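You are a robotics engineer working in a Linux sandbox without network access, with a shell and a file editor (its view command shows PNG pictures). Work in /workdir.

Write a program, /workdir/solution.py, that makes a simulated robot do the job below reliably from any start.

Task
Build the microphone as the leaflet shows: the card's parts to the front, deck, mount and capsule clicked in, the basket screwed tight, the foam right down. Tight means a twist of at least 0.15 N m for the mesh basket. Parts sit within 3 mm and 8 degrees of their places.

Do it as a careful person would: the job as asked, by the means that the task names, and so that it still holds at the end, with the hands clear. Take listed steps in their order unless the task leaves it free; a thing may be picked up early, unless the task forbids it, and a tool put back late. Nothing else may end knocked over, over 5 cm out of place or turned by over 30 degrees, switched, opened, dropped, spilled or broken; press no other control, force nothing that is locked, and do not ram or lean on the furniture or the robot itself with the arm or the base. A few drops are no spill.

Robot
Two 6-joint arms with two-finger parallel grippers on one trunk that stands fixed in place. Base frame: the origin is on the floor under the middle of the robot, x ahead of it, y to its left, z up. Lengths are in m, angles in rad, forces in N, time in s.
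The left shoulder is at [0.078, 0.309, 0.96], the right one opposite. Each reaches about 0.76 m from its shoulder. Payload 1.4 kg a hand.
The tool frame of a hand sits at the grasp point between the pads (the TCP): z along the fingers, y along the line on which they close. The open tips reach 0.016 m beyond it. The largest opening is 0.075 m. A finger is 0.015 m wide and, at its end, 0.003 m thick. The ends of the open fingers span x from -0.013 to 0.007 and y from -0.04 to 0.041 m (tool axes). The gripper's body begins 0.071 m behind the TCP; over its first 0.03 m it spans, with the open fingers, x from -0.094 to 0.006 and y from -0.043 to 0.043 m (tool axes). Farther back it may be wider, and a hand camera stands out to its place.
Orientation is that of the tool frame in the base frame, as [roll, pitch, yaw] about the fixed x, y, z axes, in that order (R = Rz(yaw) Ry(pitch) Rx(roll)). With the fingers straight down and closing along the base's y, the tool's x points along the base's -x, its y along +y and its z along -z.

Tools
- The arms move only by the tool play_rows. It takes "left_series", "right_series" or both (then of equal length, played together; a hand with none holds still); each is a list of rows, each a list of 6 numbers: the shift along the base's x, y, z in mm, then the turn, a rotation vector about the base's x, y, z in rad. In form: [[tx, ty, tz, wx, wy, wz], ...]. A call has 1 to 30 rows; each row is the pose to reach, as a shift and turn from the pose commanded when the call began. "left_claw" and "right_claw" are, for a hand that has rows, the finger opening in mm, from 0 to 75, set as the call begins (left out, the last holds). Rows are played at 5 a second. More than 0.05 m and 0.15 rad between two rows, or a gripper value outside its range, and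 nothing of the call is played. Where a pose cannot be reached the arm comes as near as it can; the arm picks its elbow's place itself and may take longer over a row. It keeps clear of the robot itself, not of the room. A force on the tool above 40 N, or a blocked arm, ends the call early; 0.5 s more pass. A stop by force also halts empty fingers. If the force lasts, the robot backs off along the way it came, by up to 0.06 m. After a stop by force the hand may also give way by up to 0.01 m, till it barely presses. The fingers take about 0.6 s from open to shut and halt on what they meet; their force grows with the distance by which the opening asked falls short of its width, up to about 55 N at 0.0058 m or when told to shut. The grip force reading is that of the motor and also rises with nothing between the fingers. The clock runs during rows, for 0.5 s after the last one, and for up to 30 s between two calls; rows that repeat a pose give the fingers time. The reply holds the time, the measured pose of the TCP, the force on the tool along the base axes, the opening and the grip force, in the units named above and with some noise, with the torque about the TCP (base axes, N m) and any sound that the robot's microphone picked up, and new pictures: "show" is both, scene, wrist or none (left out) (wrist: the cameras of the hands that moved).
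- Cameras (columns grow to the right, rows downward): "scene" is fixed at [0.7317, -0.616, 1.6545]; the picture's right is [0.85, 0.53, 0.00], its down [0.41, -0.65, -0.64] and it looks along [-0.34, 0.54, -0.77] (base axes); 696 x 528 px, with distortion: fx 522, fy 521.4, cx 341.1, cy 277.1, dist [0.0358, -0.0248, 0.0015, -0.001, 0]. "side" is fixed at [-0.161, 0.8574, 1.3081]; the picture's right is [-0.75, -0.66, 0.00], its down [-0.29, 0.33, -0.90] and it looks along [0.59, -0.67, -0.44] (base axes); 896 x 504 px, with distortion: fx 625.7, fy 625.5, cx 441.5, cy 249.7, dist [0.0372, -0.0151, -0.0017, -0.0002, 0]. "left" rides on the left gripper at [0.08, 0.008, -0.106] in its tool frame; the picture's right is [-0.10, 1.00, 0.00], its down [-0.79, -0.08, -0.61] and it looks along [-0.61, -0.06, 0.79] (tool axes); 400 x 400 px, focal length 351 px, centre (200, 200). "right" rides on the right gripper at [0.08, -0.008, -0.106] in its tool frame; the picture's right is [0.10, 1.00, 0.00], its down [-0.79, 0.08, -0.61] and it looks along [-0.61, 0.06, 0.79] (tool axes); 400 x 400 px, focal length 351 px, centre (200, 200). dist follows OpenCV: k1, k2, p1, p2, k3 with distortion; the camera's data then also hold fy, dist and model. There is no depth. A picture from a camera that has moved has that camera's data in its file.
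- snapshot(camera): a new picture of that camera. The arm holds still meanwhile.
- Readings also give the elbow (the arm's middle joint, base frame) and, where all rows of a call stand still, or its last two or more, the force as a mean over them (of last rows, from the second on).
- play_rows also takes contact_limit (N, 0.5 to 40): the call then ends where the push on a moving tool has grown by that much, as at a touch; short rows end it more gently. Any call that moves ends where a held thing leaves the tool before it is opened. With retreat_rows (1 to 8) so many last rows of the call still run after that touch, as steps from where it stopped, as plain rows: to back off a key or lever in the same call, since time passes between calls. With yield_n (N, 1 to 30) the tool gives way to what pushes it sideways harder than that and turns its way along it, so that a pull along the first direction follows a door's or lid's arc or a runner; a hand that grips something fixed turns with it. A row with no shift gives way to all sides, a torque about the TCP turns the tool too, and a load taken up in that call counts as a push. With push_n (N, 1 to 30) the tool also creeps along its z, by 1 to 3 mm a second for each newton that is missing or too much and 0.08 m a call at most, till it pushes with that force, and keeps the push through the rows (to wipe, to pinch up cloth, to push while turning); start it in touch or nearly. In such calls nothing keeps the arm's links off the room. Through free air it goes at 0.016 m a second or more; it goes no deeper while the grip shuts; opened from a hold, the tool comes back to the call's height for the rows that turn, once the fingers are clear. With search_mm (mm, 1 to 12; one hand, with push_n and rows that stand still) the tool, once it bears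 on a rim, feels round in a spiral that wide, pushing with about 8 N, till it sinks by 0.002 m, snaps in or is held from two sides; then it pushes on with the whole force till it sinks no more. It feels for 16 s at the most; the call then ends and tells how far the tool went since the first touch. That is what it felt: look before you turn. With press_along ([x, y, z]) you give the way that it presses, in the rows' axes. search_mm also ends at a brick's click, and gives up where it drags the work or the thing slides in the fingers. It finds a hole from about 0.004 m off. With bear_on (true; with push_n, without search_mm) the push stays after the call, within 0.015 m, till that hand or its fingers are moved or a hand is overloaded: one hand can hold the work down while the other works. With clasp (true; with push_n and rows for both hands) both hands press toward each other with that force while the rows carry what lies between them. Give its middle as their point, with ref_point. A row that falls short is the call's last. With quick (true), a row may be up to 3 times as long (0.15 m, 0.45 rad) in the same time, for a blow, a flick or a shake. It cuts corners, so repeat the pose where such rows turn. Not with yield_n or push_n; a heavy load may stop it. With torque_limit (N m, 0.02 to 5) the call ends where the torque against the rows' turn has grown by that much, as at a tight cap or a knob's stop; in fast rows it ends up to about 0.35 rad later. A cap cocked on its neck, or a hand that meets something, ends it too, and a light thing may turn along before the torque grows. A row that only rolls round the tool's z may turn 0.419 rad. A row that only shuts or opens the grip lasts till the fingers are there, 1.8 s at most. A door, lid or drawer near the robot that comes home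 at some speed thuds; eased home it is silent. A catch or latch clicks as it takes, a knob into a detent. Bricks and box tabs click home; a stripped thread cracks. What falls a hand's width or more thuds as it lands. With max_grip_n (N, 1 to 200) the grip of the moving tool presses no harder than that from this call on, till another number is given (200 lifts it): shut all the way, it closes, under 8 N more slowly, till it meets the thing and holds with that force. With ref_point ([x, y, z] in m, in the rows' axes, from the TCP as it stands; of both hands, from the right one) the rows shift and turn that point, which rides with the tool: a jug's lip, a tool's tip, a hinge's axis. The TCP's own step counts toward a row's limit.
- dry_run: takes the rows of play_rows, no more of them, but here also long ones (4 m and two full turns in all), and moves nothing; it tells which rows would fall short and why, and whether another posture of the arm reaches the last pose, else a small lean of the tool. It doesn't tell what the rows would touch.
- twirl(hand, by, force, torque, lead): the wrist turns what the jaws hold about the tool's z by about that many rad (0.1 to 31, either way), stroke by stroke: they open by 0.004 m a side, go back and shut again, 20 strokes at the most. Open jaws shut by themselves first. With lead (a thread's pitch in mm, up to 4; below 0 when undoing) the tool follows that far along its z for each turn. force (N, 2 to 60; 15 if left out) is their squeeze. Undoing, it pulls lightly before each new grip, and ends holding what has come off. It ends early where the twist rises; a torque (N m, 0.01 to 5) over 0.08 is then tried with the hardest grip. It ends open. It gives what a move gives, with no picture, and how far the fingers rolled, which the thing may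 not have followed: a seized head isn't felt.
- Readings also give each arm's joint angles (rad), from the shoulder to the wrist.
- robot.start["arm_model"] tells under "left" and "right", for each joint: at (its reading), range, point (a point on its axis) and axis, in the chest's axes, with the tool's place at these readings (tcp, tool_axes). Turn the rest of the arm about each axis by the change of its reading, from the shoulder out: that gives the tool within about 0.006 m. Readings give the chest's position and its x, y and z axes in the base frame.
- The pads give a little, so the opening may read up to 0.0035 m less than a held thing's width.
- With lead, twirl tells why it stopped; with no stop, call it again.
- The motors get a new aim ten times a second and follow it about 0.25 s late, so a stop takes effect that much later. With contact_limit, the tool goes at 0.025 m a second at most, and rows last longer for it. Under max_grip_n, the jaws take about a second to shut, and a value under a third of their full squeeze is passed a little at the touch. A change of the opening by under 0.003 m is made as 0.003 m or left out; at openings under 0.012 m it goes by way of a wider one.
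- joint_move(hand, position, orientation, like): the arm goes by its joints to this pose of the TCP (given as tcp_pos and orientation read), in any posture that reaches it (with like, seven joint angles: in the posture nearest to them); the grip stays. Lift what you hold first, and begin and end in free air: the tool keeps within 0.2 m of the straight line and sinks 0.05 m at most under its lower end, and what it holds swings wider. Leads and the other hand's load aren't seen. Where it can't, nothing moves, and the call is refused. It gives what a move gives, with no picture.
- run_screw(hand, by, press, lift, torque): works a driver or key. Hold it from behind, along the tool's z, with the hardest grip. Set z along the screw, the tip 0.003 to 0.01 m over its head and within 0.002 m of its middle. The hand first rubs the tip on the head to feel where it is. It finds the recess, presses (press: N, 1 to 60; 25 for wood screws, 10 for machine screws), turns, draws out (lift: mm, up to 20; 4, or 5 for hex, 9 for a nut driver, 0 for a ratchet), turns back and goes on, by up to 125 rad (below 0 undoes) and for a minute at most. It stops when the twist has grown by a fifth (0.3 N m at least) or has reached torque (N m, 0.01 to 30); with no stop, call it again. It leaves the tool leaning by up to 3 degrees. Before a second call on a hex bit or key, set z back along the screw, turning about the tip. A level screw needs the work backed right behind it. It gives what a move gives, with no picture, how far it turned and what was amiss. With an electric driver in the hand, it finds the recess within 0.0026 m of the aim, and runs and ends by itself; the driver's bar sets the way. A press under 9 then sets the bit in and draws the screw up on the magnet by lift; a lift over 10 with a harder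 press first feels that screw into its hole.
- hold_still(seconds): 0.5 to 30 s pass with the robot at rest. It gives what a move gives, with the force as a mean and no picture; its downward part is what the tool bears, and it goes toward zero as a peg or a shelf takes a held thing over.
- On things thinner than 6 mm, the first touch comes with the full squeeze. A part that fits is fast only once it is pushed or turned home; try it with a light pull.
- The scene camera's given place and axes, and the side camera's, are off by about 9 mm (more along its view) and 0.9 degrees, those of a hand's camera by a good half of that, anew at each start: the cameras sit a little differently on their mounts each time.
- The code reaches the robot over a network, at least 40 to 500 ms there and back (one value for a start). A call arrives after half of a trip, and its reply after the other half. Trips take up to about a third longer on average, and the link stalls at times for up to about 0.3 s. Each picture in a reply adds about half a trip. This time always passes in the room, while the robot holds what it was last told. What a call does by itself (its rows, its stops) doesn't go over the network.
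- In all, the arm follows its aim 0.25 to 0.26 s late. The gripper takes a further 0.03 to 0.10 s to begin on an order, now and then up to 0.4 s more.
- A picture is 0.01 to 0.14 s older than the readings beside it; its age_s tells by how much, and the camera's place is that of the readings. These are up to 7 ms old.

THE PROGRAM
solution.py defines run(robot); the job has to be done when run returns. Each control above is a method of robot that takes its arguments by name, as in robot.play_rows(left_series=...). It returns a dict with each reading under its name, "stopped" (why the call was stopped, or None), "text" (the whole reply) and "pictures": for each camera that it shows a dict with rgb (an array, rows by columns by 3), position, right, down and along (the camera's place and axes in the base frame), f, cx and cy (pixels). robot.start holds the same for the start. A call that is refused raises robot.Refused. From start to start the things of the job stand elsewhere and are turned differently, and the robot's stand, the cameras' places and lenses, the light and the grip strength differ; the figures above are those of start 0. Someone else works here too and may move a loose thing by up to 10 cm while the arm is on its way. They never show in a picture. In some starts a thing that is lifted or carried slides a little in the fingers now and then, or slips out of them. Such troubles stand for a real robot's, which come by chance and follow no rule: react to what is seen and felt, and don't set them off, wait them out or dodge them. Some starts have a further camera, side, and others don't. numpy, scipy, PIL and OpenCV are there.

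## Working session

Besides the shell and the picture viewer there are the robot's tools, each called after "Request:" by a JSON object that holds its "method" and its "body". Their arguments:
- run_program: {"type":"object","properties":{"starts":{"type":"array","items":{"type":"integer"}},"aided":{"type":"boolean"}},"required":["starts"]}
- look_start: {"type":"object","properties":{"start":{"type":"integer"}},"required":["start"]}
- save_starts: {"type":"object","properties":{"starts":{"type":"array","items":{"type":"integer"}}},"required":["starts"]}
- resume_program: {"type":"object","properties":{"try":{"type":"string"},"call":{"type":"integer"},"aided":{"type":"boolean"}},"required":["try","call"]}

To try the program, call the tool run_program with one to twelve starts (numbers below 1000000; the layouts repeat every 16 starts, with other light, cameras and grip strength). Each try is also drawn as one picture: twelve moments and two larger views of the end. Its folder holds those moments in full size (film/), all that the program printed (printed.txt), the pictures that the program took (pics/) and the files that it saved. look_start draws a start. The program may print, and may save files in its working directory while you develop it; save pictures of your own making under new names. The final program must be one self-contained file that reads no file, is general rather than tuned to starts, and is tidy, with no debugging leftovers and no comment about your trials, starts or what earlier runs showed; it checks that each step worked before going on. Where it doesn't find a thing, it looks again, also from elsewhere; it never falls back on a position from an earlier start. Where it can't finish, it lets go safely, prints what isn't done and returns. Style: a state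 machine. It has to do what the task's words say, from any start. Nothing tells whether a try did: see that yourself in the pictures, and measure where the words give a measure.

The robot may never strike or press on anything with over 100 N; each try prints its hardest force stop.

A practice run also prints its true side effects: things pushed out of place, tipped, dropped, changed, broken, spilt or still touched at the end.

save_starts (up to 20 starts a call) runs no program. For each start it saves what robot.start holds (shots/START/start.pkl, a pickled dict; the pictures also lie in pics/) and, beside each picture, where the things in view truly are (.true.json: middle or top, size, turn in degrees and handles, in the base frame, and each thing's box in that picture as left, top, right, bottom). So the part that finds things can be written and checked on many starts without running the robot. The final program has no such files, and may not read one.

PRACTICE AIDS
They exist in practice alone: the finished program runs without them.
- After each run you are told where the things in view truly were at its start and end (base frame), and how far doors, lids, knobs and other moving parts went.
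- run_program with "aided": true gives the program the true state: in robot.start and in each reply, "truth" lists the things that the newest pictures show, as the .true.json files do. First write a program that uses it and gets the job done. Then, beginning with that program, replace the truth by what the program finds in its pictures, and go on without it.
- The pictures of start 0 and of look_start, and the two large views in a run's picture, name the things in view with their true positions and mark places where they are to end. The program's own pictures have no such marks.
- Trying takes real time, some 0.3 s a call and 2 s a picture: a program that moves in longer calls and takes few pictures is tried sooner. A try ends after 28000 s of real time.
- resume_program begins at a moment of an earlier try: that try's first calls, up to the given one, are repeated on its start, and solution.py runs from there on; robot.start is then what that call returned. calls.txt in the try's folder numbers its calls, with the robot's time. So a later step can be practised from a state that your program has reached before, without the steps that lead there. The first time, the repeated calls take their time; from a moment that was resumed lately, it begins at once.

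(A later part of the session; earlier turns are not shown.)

Request:
{"method": "resume_program", "body": {"try": "051_start83", "call": 531, "aided": true}}

```text
start 83: the program ran to its end; ended at 2179 s after 262 calls; force stops 1, the hardest at 40 N; side effects: none; picture: runs/058_start83/film.png
truly, at the start (base frame, m): microphone foot middle [0.376, -0.025, 0.833], turned 149.0 degrees; circuit card middle [0.348, 0.095, 0.802], turned -89.0 degrees; body tube middle [0.491, -0.006, 0.809], turned 98.0 degrees; foam hood middle [0.383, -0.31, 0.801], turned -147.0 degrees; capsule deck middle [0.437, 0.187, 0.78], turned -89.0 degrees; capsule mount middle [0.337, 0.198, 0.774], turned 3.0 degrees; microphone capsule middle [0.33, -0.177, 0.774], turned 137.0 degrees; mesh basket middle [0.451, -0.168, 0.804], turned -89.0 degrees; microphone kit board middle [0.402, -0.034, 0.779], turned -89.0 degrees; cassette deck rewind button middle [0.595, 0.085, 0.826], slid to -0.0 (shut 0.0, open 0.002); cassette deck power switch middle [0.609, 0.16, 0.835], turned to 0.0 degrees (shut 0.0, open 50.0); cassette deck play button middle [0.595, 0.045, 0.826], slid to -0.0 (shut 0.0, open 0.002); cassette deck input knob middle [0.61, -0.145, 0.831], turned to 162.0 degrees (shut 0.0, open 270.0); cassette deck dub button middle [0.595, -0.075, 0.826], slid to -0.0 (shut 0.0, open 0.002); cassette deck forward button middle [0.595, 0.005, 0.826], slid to -0.0 (shut 0.0, open 0.002); disc writer write button middle [0.58, -0.287, 0.802], slid to -0.0 (shut 0.0, open 0.002)
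truly, at the end (base frame, m): microphone foot middle [0.363, -0.007, 0.833], turned -92.0 degrees; body tube middle [0.363, -0.008, 0.857], turned 124.0 degrees; foam hood middle [0.383, -0.31, 0.801], turned -147.0 degrees; capsule deck middle [0.363, -0.007, 0.903], turned -94.0 degrees; mesh basket middle [0.363, -0.007, 0.945], turned 111.0 degrees; microphone kit board middle [0.402, -0.034, 0.779], turned -89.0 degrees; cassette deck forward button middle [0.595, 0.005, 0.826], slid to -0.0 (shut 0.0, open 0.002); cassette deck stop button middle [0.595, -0.035, 0.826], slid to -0.0 (shut 0.0, open 0.002); cassette deck play button middle [0.595, 0.045, 0.826], slid to -0.0 (shut 0.0, open 0.002); cassette deck dub button middle [0.595, -0.075, 0.826], slid to -0.0 (shut 0.0, open 0.002); cassette deck rewind button middle [0.595, 0.085, 0.826], slid to -0.0 (shut 0.0, open 0.002); microphone leaflet middle [0.429, 0.55, 0.893], turned -89.0 degrees; cassette deck input knob middle [0.61, -0.145, 0.831], turned to 162.0 degrees (shut 0.0, open 270.0); cassette deck power switch middle [0.609, 0.16, 0.835], turned to 0.0 degrees (shut 0.0, open 50.0); battery drawer middle [0.482, -0.025, 0.638], slid to 0.0 (shut 0.0, open 0.336); cassette deck middle [0.665, 0.005, 0.794], turned -90.0 degrees
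truly, parts that move: cassette deck rewind button slides from 0 (shut) to 2 (open) mm: -0 at the start, -0 to -0 on the way, -0 at the end; cassette deck power switch turns from 0 (shut) to 50 (open) degrees: 0 at the start, 0 to 0 on the way, 0 at the end; cassette deck play button slides from 0 (shut) to 2 (open) mm: -0 at the start, -0 to -0 on the way, -0 at the end; cassette deck input knob turns from 0 (shut) to 270 (open) degrees: 162 at the start, 162 to 162 on the way, 162 at the end; cassette deck dub button slides from 0 (shut) to 2 (open) mm: -0 at the start, -0 to -0 on the way, -0 at the end; cassette deck forward button slides from 0 (shut) to 2 (open) mm: -0 at the start, -0 to -0 on the way, -0 at the end; disc writer write button slides from 0 (shut) to 2 (open) mm: -0 at the start, -0 to -0 on the way, -0 at the end; cassette deck stop button slides from 0 (shut) to 2 (open) mm: -0 at the start, -0 to -0 on the way, -0 at the end
tighten: a move ended early (stopped in row 7 (right hand): the force on the tool passed its limit at 40 N (the readings are from after the stop); the commanded pose is now the measured one)
```

```bash
cd /workdir; grep -E "EXP|HEARD|press|stroke|STUCK|MOVED|STOP" runs/058_start83/trace.txt | cut -c1-230
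```

```text
553 EXP 14 8 0.2  0.0 turned 2.40 drift[  0.1   0.6  -3.5 -11.2   4.2] - 12 4 4 5 9 8 8 2 -1 4 4 1 -0  xy[0. 0.] z141 yaw-99 tilt0  yaw-1 tilt0
581 EXP 25 8 0.04 anch 0.0 turned 3.28 drift[-1.   0.1 -1.7  1.   1. ] - 22 4 1 4 4 3 2 -1 4 4 2 1 5 3 2  xy[0. 0.] z141 yaw-148 tilt0 2 yaw0 tilt0
610 EXP 25 8 0.04 anch 0.0 turned 4.15 drift[-1.3 -0.6 -2.1 -0.7  4.5] - 22 4 0 -0 -0 2 1 2 1 2 2 1 0 3 3  xy[0. 0.] z141 yaw162 tilt0 2 yaw0 tilt0
637 EXP 25 8 0.04  0.03 turned 5.03 drift[ -1.6  -0.9  -3.6  38.3 -44.6] - 22 -0 1 1 2 1 1 3 -1 0 0 0 2 1 4  xy[0. 0.] z140 yaw112 tilt0 2 yaw0 tilt0
664 EXP 25 8 0.04 anch 0.03 turned 5.91 drift[-0.7 -0.4 -2.  -0.2  3.3] - 22 1 1 4 -1 1 1 1 3 -0 3 -1 7 2 -1  xy[0. 0.] z140 yaw62 tilt0 2 yaw0 tilt0
691 EXP 19 5 0.04  0.0 turned 6.79 drift[ -1.7  -0.4  -2.2  34.  -21.6] - 22 -1 2 0 -1 -0 -3 -2 -0 1 -1 -2 1 2 2  xy[0. 0.] z140 yaw13 tilt0  yaw-1 tilt0
711 HEARD pop
715 MOVED capsule deck [-1.  0.  3.]
717 MOVED capsule deck [ 1.  0. -2.]
717 EXP 25 8 0.04  0.0 turned 7.43 drift[ -1.7  -0.8   1.6  47.8 -42.2] POP 16 5 2 0 -0 -1 -0 1 -2 1 -0 -2 -2 -1 0  xy[ 0. -1.] z141 yaw-27 tilt0  yaw-1 tilt0
725 STOP stopped in row 7 (right hand): the force on the tool passed its limit at 40 N (the readings are from after the stop); the commanded pose is now the measured one
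751 EXP 14 8 0.2  0.0 turned 9.82 drift[ -1.9   1.5  -5.5 -15.3  -2.9] - 12 7 3 8 7 8 8 4 4 7 7 4 7  xy[ 0. -1.] z140 yaw-157 tilt0  yaw-1 tilt0
756     press 26 h0.0
757     press 32 h0.0
759 EXP refasten 0.03 open 1 ['29.3 122 yaw-1 tilt0', '29.4 122 yaw-1 tilt0', '26:29.3 122 yaw-1 tilt0 w44.7', '32:29.2 122 yaw-1 tilt0 w44.4'] TRUE xy[ 0. -1.] z122 yaw-1 tilt0
764     press 26 h0.0
765     press 32 h0.0
767 EXP refasten 0.015 open 1 ['15.8 122 yaw-1 tilt0', '15.8 122 yaw-1 tilt0', '26:15.8 122 yaw-1 tilt0 w44.7', '32:15.7 122 yaw-1 tilt0 w44.7'] TRUE xy[ 0. -1.] z122 yaw-1 tilt0
771     press 26 h0.0
772     press 32 h0.0
774 EXP refasten 0.012 open 1 ['11.8 122 yaw-1 tilt0', '11.8 122 yaw-1 tilt0', '26:11.8 122 yaw-1 tilt0 w44.7', '32:11.8 122 yaw-1 tilt0 w44.7'] TRUE xy[ 0. -1.] z122 yaw-1 tilt0
777 MOVED capsule deck [0. 1. 2.]
778     press 26 h0.0
779     press 32 h0.0
781 EXP refasten 0.0095 open 1 ['10.2 122 yaw-1 tilt0', '11.8 123 yaw-1 tilt2', '26:11.8 123 yaw-1 tilt2 w45.2', '32:11.7 123 yaw-1 tilt2 w45.2'] TRUE xy[0. 0.] z123 yaw-1 tilt0
789     press 26 h0.0
790     press 32 h0.0
792 EXP refasten 0.007 open 1 ['10.8 123 yaw-1 tilt0', '11.4 123 yaw-2 tilt2', '26:11.6 123 yaw-2 tilt2 w45.2', '32:11.5 123 yaw-2 tilt2 w45.2'] TRUE xy[ 0. -1.] z122 yaw-2 tilt3
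793 STUCK
```

```bash
cd /workdir; sed -n 100,119p src/m4*.py; grep -n "def finger_balls" -A22 src/m3*.py; sed -n 1,17p src/m6*.py; sed -n 29,48p src/m6*.py; grep -n "def tool_axes" -A6 src/m1*.py; grep -n "def open_clips" -A5 src/m8*.py
```

```text
def lathed(material, profile, pose=np.eye(4), sides=40):
    """The solid that a profile of (radius, height) in mm sweeps about the z axis of a pose."""
    angle = np.arange(sides) * 2 * np.pi / sides
    rings = [np.c_[r * np.cos(angle), r * np.sin(angle), np.full(sides, z)] for r, z in profile]
    return Solid(material, transform(pose, np.vstack(rings) / 1e3))


def drum(material, radius, low, high, pose=np.eye(4), sides=40):
    return lathed(material, [(radius, low), (radius, high)], pose, sides)


def finger_shape(side):
    """One finger with its pad in the plane y = 0."""
    def section(z):
        back = -0.0067 - 0.695 * (FINGER_TIP - z)
        return [(FINGER_FRONT, 0, z), (FINGER_FRONT, side * finger_thickness(z), z), (back, 0, z), (back, side * 0.002, z)]
    return Shape(*(Solid("finger", section(a) + section(b)) for a, b in ((FINGER_TIP, -0.0097), (-0.0097, -0.064))))


FINGERS = {side: finger_shape(side) for side in (-1, 1)}
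59:def finger_balls(opening):
60-    """Points on the edges and faces of both fingers, as balls of no size in the tool frame."""
61-    balls = []
62-    for z, side in itertools.product(FINGER_LEVELS, (-1, 1)):
63-        for y, step in ((opening / 2, 0.016), (opening / 2 + finger_thickness(z), 0.026)):
64-            count = 2 + int((FINGER_FRONT - finger_back(z)) / step + 0.2)
65-            balls += [(x, side * y, z, 0) for x in np.linspace(finger_back(z), FINGER_FRONT, count)]
66-    return np.array(balls)
67-
68-
69-def hand_balls(arm):
70-    """Balls that cover the gripper's body and its camera, in the tool frame."""
71-    camera = transform(arm.mount, [0, 0, -0.011])
72-    balls = [(x, y, -0.075, 0.017) for x in np.linspace(-0.083, -0.005, 5) for y in (-0.03, -0.01, 0.01, 0.03)]
73-    balls += [(-0.044, 0, z, 0.042) for z in (-0.115, -0.15)] + [(*camera, 0.028)]
74-    balls += [(*point, 0.015) for point in np.linspace([-0.005, 0, -0.125], camera, 5)[:-1]]
75-    return np.array(balls)
76-
77-
78-def placed_balls(arm, q, balls):
79-    """Centres and radii of the given tool-frame balls, followed by those that cover the arm's links."""
80-    tool, places, axes = chain(q)
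81-    _, shoulder, elbow, bend, wrist, _ = np.moveaxis(places, -2, 0)


# ----------------------------------------------------------------------------- the kit

ALL_ROUND = np.arange(12) * np.pi / 6
ACROSS_WIDTH, ACROSS_FACES = np.array([0.5, -0.5]) * np.pi, np.array([0, np.pi])
TIP_HALF = 0.0068
CLEAR_ENDS = 0.5


class Holds(NamedTuple):
    """Tool poses in a part's frame, with the width between the fingers and a penalty for each."""
    poses: np.ndarray
    widths: np.ndarray
    penalties: np.ndarray


def from_above(width, azimuths, floor, overlap, penalty=0.0):
    """Holds whose fingers come down to a floor and cover so much of the part above it; lengths in mm."""
    azimuth, tilt = grid(azimuths, np.radians(np.arange(-30, 51, 10)))
    along = overlap / 2e3 * np.tan(tilt - 0.3)
    return hold_rows(width, azimuth, tilt, along, floor / 1e3 + TIP_HALF * np.abs(np.sin(tilt)), penalty)


def from_aside(width, azimuths, height, past, penalty=0.0, sides=(-1, 1)):
    """Holds whose fingers reach so far past the part's axis at a height; lengths in mm."""
    azimuth, side, tilt = grid(azimuths, sides, np.radians(np.arange(50, 111, 10)))
    along = side * (past / 1e3 - TIP_HALF * np.abs(np.cos(tilt)))
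    return hold_rows(width, azimuth, side * tilt, along, np.full(len(tilt), height / 1e3), penalty)


def moved(holds, motions, penalty=0.0):
    """The holds, and their images under motions that leave the gripped faces the same."""
    return holds + [(motion @ pose, width, own + penalty) for motion in motions for pose, width, own in holds]


def post(radius, low, high, pose=np.eye(4)):
175:def tool_axes(azimuth, tilt, roll=0.0):
176-    """Fingers tilted from straight down toward the azimuth, then rolled about themselves."""
177-    return about(Z, azimuth) @ about(Y, -np.asarray(tilt)) @ FINGERS_DOWN @ about(Z, roll)
79:    def open_clips(self, part):
80-        """How many of the clips from the foot up to this part have not caught."""
81-        return sum(bool(other.click) for other in self.parts[:self.parts.index(part) + 1]) - self.rig.clips()
82-
83-    def microphone(self):
84-        """All that is built, as one part in the foot's frame."""
```

```bash
cd /workdir; wc -l src/*; cat b.sh
```

```text
   177 src/m1_geom.py
   238 src/m2_arm.py
   209 src/m3_plan.py
   148 src/m4_shapes.py
   347 src/m5_vision.py
   202 src/m6_parts.py
   300 src/m7_find.py
   245 src/m8_bench.py
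   260 src/m9_choose.py
   227 src/ma_hands.py
   150 src/mb_scout.py
   275 src/mc_fitter.py
   210 src/md_job.py
  2988 total
#!/bin/bash
# usage: b.sh [statefile [extra.py]] -> traced build;  b.sh final -> plain build
cd /workdir
if [ "$1" = final ]; then cat src/m*.py > solution.py; else
cat src/m*.py dev/trace.py > solution.py
if [ -n "$1" ] && [ "$1" != - ]; then python3 -c "
import base64,sys,pickle;b=open('$1','rb').read();print('import base64\nSTATE=pickle.loads(base64.b64decode(%r))'%base64.b64encode(b));print('calls',pickle.loads(b)['calls'],file=sys.stderr)" >> solution.py; else echo "STATE=None" >> solution.py; fi
[ -n "$2" ] && cat $2 >> solution.py
fi
cd /tmp; python3 -c "exec(open('/workdir/solution.py').read())"
```

```bash
cd /workdir; cat src/mc_fitter.py
```

```text
# ----------------------------------------------------------------------------- fitting parts

CLICK_FORCES = np.array([18, 21, 24, 28, 32])


class Fitter:
    """Puts parts into the microphone with one hand, while the other hand's camera watches."""

    def __init__(self, hands):
        self.hands, self.bench, self.rig = hands, hands.bench, hands.rig

    @staticmethod
    def height(arm):
        """How far the held part is above its home."""
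        return (inverse(arm.held.home()) @ arm.pose() @ arm.grip)[2, 3]

    @staticmethod
    def tool_for(arm, rise):
        """The tool's pose that has the held part so far above its home."""
        return arm.held.home() @ frame(Z * rise) @ inverse(arm.grip)

    @staticmethod
    def pitched(arm, q, rise):
        """Joint angles from which the held part is higher by the shoulder's pitch alone."""
        return q + np.multiply.outer(rise / jacobian(q, arm.grip[:3, 3])[2, 1], np.eye(6)[1])

    def look(self, arm, stages=FROM_NEAR):
        """Measure the held part against the microphone with both cameras."""
        self.hands.check_grip(arm)
        arms, part, stack = [arm, self.rig.other(arm)], arm.held, self.bench.beneath(arm.held)
        grip = arm.grip
        seen = self.bench.examine(arms, [part, *stack], stages=stages)
        if np.average([seen[p].quality for p in stack], weights=[seen[p].points + 1 for p in stack]) < GOOD_MATCH:
            raise Lost(self.bench.foot)
        if seen[part].quality < 0.6:
            if not self.hands.find_in_hand(arm, arms):
                raise Trouble(f"the {part.name} does not show in the hand")
            self.bench.examine(arms, [part, *stack], stages=FROM_NEAR)
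        slide = difference(arm.grip, grip)
        if norm(slide[:3]) > 0.008 or norm(slide[3:]) > 0.15:
            raise Trouble(f"the {part.name} has slid in the fingers")

    def hover(self, arm, low):
        """Bring the held part over the microphone, and the other hand to watch it go down so low."""
        part = arm.held
        hover, lowest = self.tool_for(arm, part.mouths[0] + HOVER), self.tool_for(arm, low)
        self.hands.reach(arm, hover)
        mouth = transform(part.home(), Z * part.mouths[0])
        self.hands.watch(arm, mouth, [hover, lowest, backed_off(lowest, 0.04), shifted(lowest, -Z * 0.04)],
                         mouth - transform(hover, arm.camera_seat()[:3, 3]))
        self.look(arm, FROM_AFAR)

    def align(self, arm, mouth):
        """Bring the held part to where the shoulder's pitch alone takes it into a mouth at that height."""
        def above(rise):
            return arm.pose(self.pitched(arm, arm.joints_for(self.tool_for(arm, mouth)), rise))

        self.rig.glide(arm, above(0.005), 0.004)
        for _ in range(4):
            self.rig.settle(arm, above(0.004), arm.grip[:3, 3], 0.0004, upright=0.25)
            self.look(arm)
            miss = difference(above(self.height(arm) - mouth) @ arm.grip, arm.pose() @ arm.grip)
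            if norm(miss[:2]) < 0.0007 and norm(miss[3:]) < 0.035:
                return
        if norm(miss[:2]) > 0.003 or norm(miss[3:]) > 0.1:
            raise Trouble(f"the {arm.held.name} does not come into line")

    def sink(self, arm, rise):
        """Lower the held part to a height without moving it aside."""
        drop = rise - self.height(arm)
        steps = np.linspace(0, drop, 3 + int(abs(drop) / 0.002))[1:]
        self.rig.follow(arm, self.pitched(arm, arm.joints(), steps), free=False)

    def enter(self, arm, mouth):
        """Try to get the held part into a mouth at that height."""
        for _ in range(4):
            self.align(arm, mouth)
            self.sink(arm, mouth - 0.006)
            for force in (0, 3, 6):
                if force:
                    self.press(arm, force)
                if self.height(arm) < mouth - 0.0022 - 0.0001 * force:
                    return True
            self.rig.relax(arm)
            self.sink(arm, mouth + 0.004)
        return False

    def lower(self, arm, rise):
        """Slide the held part down its guides to a height, or until it stops."""
        while (left := self.height(arm) - rise) > 0.002:
            self.rig.glide(arm, self.tool_for(arm, rise + max(left - 0.012, 0)), 0.004, free=False)
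            if self.height(arm) - rise > left - 0.001:
                return

    def square(self, arm):
        """Turn the held part in its guides till it faces like its home."""
        pose = arm.pose() @ arm.grip
        yaw = heading((inverse(pose) @ arm.held.home())[:2, 0])
        if abs(yaw) > 0.045:
            self.rig.glide(arm, pose @ turned(Z, yaw) @ inverse(arm.grip), 0.002, free=False)

    def press(self, arm, force):
        """Push the held part straight down for a moment."""
        forces = force * np.array([0.3, 0.55, 0.75, 0.9, 1, 1, 1, 0.7, 0.35, 0])
        self.rig.follow(arm, [arm.joints()] * len(forces), pushing(forces, arm.pose()[:3, :3] @ arm.grip[:3, 3]))

    def click(self, arm, part, topmost):
        """Grip a part and push it ever harder, till all the clips up to the topmost part have caught."""
        for force in CLICK_FORCES[CLICK_FORCES >= part.click]:
            if self.bench.open_clips(topmost) > 0:
                self.rig.grip(arm, 0, max(part.squeeze, 2 * force))
                self.press(arm, force)

    def push_home(self, arm):
        """Push the held part to its seat."""
        part = arm.held
        if part.click:
            self.square(arm)
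            self.lower(arm, 0.002)
            self.press(arm, 6)
            self.click(arm, part, part)
        else:
            self.lower(arm, part.engaged)
            self.press(arm, 3)

    def insert(self, arm, through):
        """Bring the held part into its guides, and with through right down to its seat. Ends with it let go."""
        part = arm.held
        low = 0.0 if through else part.engaged
        self.hover(arm, low)
        if not self.enter(arm, part.mouths[0]):
            raise Trouble(f"the {part.name} does not go in")
        for mouth in part.mouths[1:]:
            self.lower(arm, mouth + 0.006)
            if mouth < part.engaged:
                self.align(arm, mouth)
                self.sink(arm, part.engaged)
            elif not self.enter(arm, mouth):
                self.sink(arm, mouth - 0.002)
        if through and part.click:
            self.push_home(arm)
        else:
            self.lower(arm, part.engaged)
            if part.click:
                self.press(arm, 3)
        self.hands.let_go(arm)

    def measure(self, part, arm):
        """See how far down its guides a part has gone."""
        seen = self.bench.examine([arm], [part, *self.bench.beneath(part)], {part: SEATING}, FROM_AFAR, part.way_home())
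        if seen[part].quality < GOOD_MATCH or not part.is_guided():
            raise Lost(part)
        part.pose = part.likest(part.pose, part.home())

    def tamp(self, part):
        """Press a part down by its top, with the fingertips."""
        arm, tool = Chooser(self.bench, part).tamping()
        self.hands.get_ready(arm, TAMPING_OPENING)
        self.hands.reach(arm, shifted(tool, Z * 0.03))
        self.rig.glide(arm, shifted(tool, Z * 0.004))
        self.rig.settle(arm, shifted(tool, Z * 0.003), Z * FINGER_TIP, 0.001)
        force = 2
        while force < 11 and (drop := tool[2, 3] - arm.pose()[2, 3]) < part.rise() + 0.003:
            push = pushing(force, tool[:3, :3] @ [TIP_HALF, 0, FINGER_TIP])
            self.rig.follow(arm, [arm.joints_for(shifted(tool, -Z * (drop + 0.002)))], push)
            force += 2 * (tool[2, 3] - arm.pose()[2, 3] < drop + 0.002)
        self.rig.relax(arm)
        self.rig.glide(arm, shifted(tool, Z * 0.02))


# ----------------------------------------------------------------------------- screwing the basket down

FREE_TWIST, RISING_TWIST, TIGHT_TWIST = 0.008, 0.01, 0.028
FREE_TURN, LONGEST_TURN, MOST_STROKES = 17.8, 32, 45


class Screwer:
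    """Turns the basket stroke by stroke. The soft joints fall short of a turn in proportion to the twist."""

    def __init__(self, fitter, basket):
        self.fitter, self.hands, self.bench, self.rig = fitter, fitter.hands, fitter.bench, fitter.rig
        self.basket, self.width = basket, basket.holds.widths[0]
        self.turned, self.shortfalls = 0.0, [FREE_TWIST] * 3

    def excess(self):
        """How much more the last step fell short than one on the free thread."""
        return self.shortfalls[-1] - min(np.median(self.shortfalls), 2 * FREE_TWIST)

    def is_near_seat(self):
        return self.turned > FREE_TURN or self.excess() > RISING_TWIST

    def twist(self, arm, first, last, push):
        """Turn the hand slowly clockwise round the basket's axis, from wherever the basket has drawn it."""
        def turn(angles):
            return frame(axis) @ turned(Z, -angles) @ frame(-axis) @ arm.pose()

        axis = self.basket.pose[:3, 3]
        rows = 3 + int(np.abs(arm.joints_for(turn(last)) - arm.joints())[:5].max() / 0.025)
        tools = turn(np.linspace(first, last, rows + 1)[1:])
        self.rig.follow(arm, arm.joints_for(tools), pushing(push, axis - tools[:, :3, 3]))

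    def stroke(self, arm, length):
        """Grip the basket, turn it by up to so much and let go. Returns whether it has become tight.

        A deck that jumps out of its clip turns along; it is turned back, and mostly catches again as the fingers open.
        """
        careful, clips, behind, tight = self.is_near_seat(), self.rig.clips(), 0.0, False
        step, squeeze, push = (0.04, 25, 12) if careful else (2 * STROKE_STEP, 14, 8)
        self.rig.grip(arm, 0, squeeze)
        if abs(arm.opening - self.width) > 0.005:
            raise Trouble("the fingers missed the basket")
        for _ in range(int(length / step + 0.01)):
            before = arm.pose()
            self.twist(arm, behind, behind + step, push)
            went = difference(before, arm.pose())[5]
            if self.rig.clips() < clips:
                self.twist(arm, 0, step / 2 - went - FREE_TWIST, push)
                break
            self.turned, behind = self.turned + went, behind + step - went
            self.shortfalls.append(behind)
            tight = careful and self.excess() >= TIGHT_TWIST
            if tight or careful != self.is_near_seat():
                break
        self.rig.relax(arm)
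        self.rig.grip(arm, self.width + STROKE_OPENING, rows=3)
        return tight

    def refasten(self, arm, tool):
        """Press the deck back into its clip, with the fingers reaching down past the basket to its ring."""
        deck = self.basket.base
        low = shifted(tool, Z * (deck.pose[2, 3] + 0.008 - transform(tool, [TIP_HALF, 0, FINGER_TIP])[2]))
        self.rig.glide(arm, low, 0.005)
        self.rig.settle(arm, low, Z * 0.01, 0.0007)
        arm.grip = inverse(arm.pose()) @ deck.pose
        self.fitter.click(arm, deck, self.basket)
        self.rig.relax(arm)
        self.rig.grip(arm, self.width + STROKE_OPENING, rows=3)
        self.rig.glide(arm, tool, 0.005)
        if self.bench.open_clips(self.basket) > 0:
            raise Trouble("the deck does not go back into its clip")

    def swing(self, arm, tools, goal):
        """Move the open hand along a stroke to the pose with that number."""
        path = arm.joints_for(tools)
        here = travel(arm.joints(), path).argmin()
        self.rig.follow(arm, path[np.linspace(here, goal, abs(here - goal) + 1).round().astype(int)])

    def tighten(self):
        """Screw the basket down until the twist shows it to be tight."""
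        basket = self.basket
        arm, holds = Chooser(self.bench, basket).screwing_stroke()
        if arm is None:
            raise Trouble("no hand can turn the basket")
        middle, tight = len(holds) // 2, False
        self.hands.get_ready(arm, self.width + LOOKING_OPENING)
        self.hands.reach(arm, backed_off(shifted(holds[middle], basket.pose[:3, 3]), STANDOFF))
        self.fitter.measure(basket, arm)
        tools = shifted(holds, basket.pose[:3, 3])
        self.rig.glide(arm, tools[middle])
        for _ in range(MOST_STROKES):
            if self.bench.open_clips(basket) > 0:
                self.swing(arm, tools, middle)
                self.refasten(arm, tools[middle])
            if tight or self.turned > LONGEST_TURN:
                break
            self.swing(arm, tools, 0)
            self.rig.settle(arm, tools[0], tolerance=0.0007, tries=3)
            tight = self.stroke(arm, (len(tools) - 1) * STROKE_STEP)
        self.swing(arm, tools, middle)
        self.hands.withdraw(arm, STANDOFF)
        if not tight:
            self.turned = 0.0
            raise Trouble("the basket does not get tight")
```

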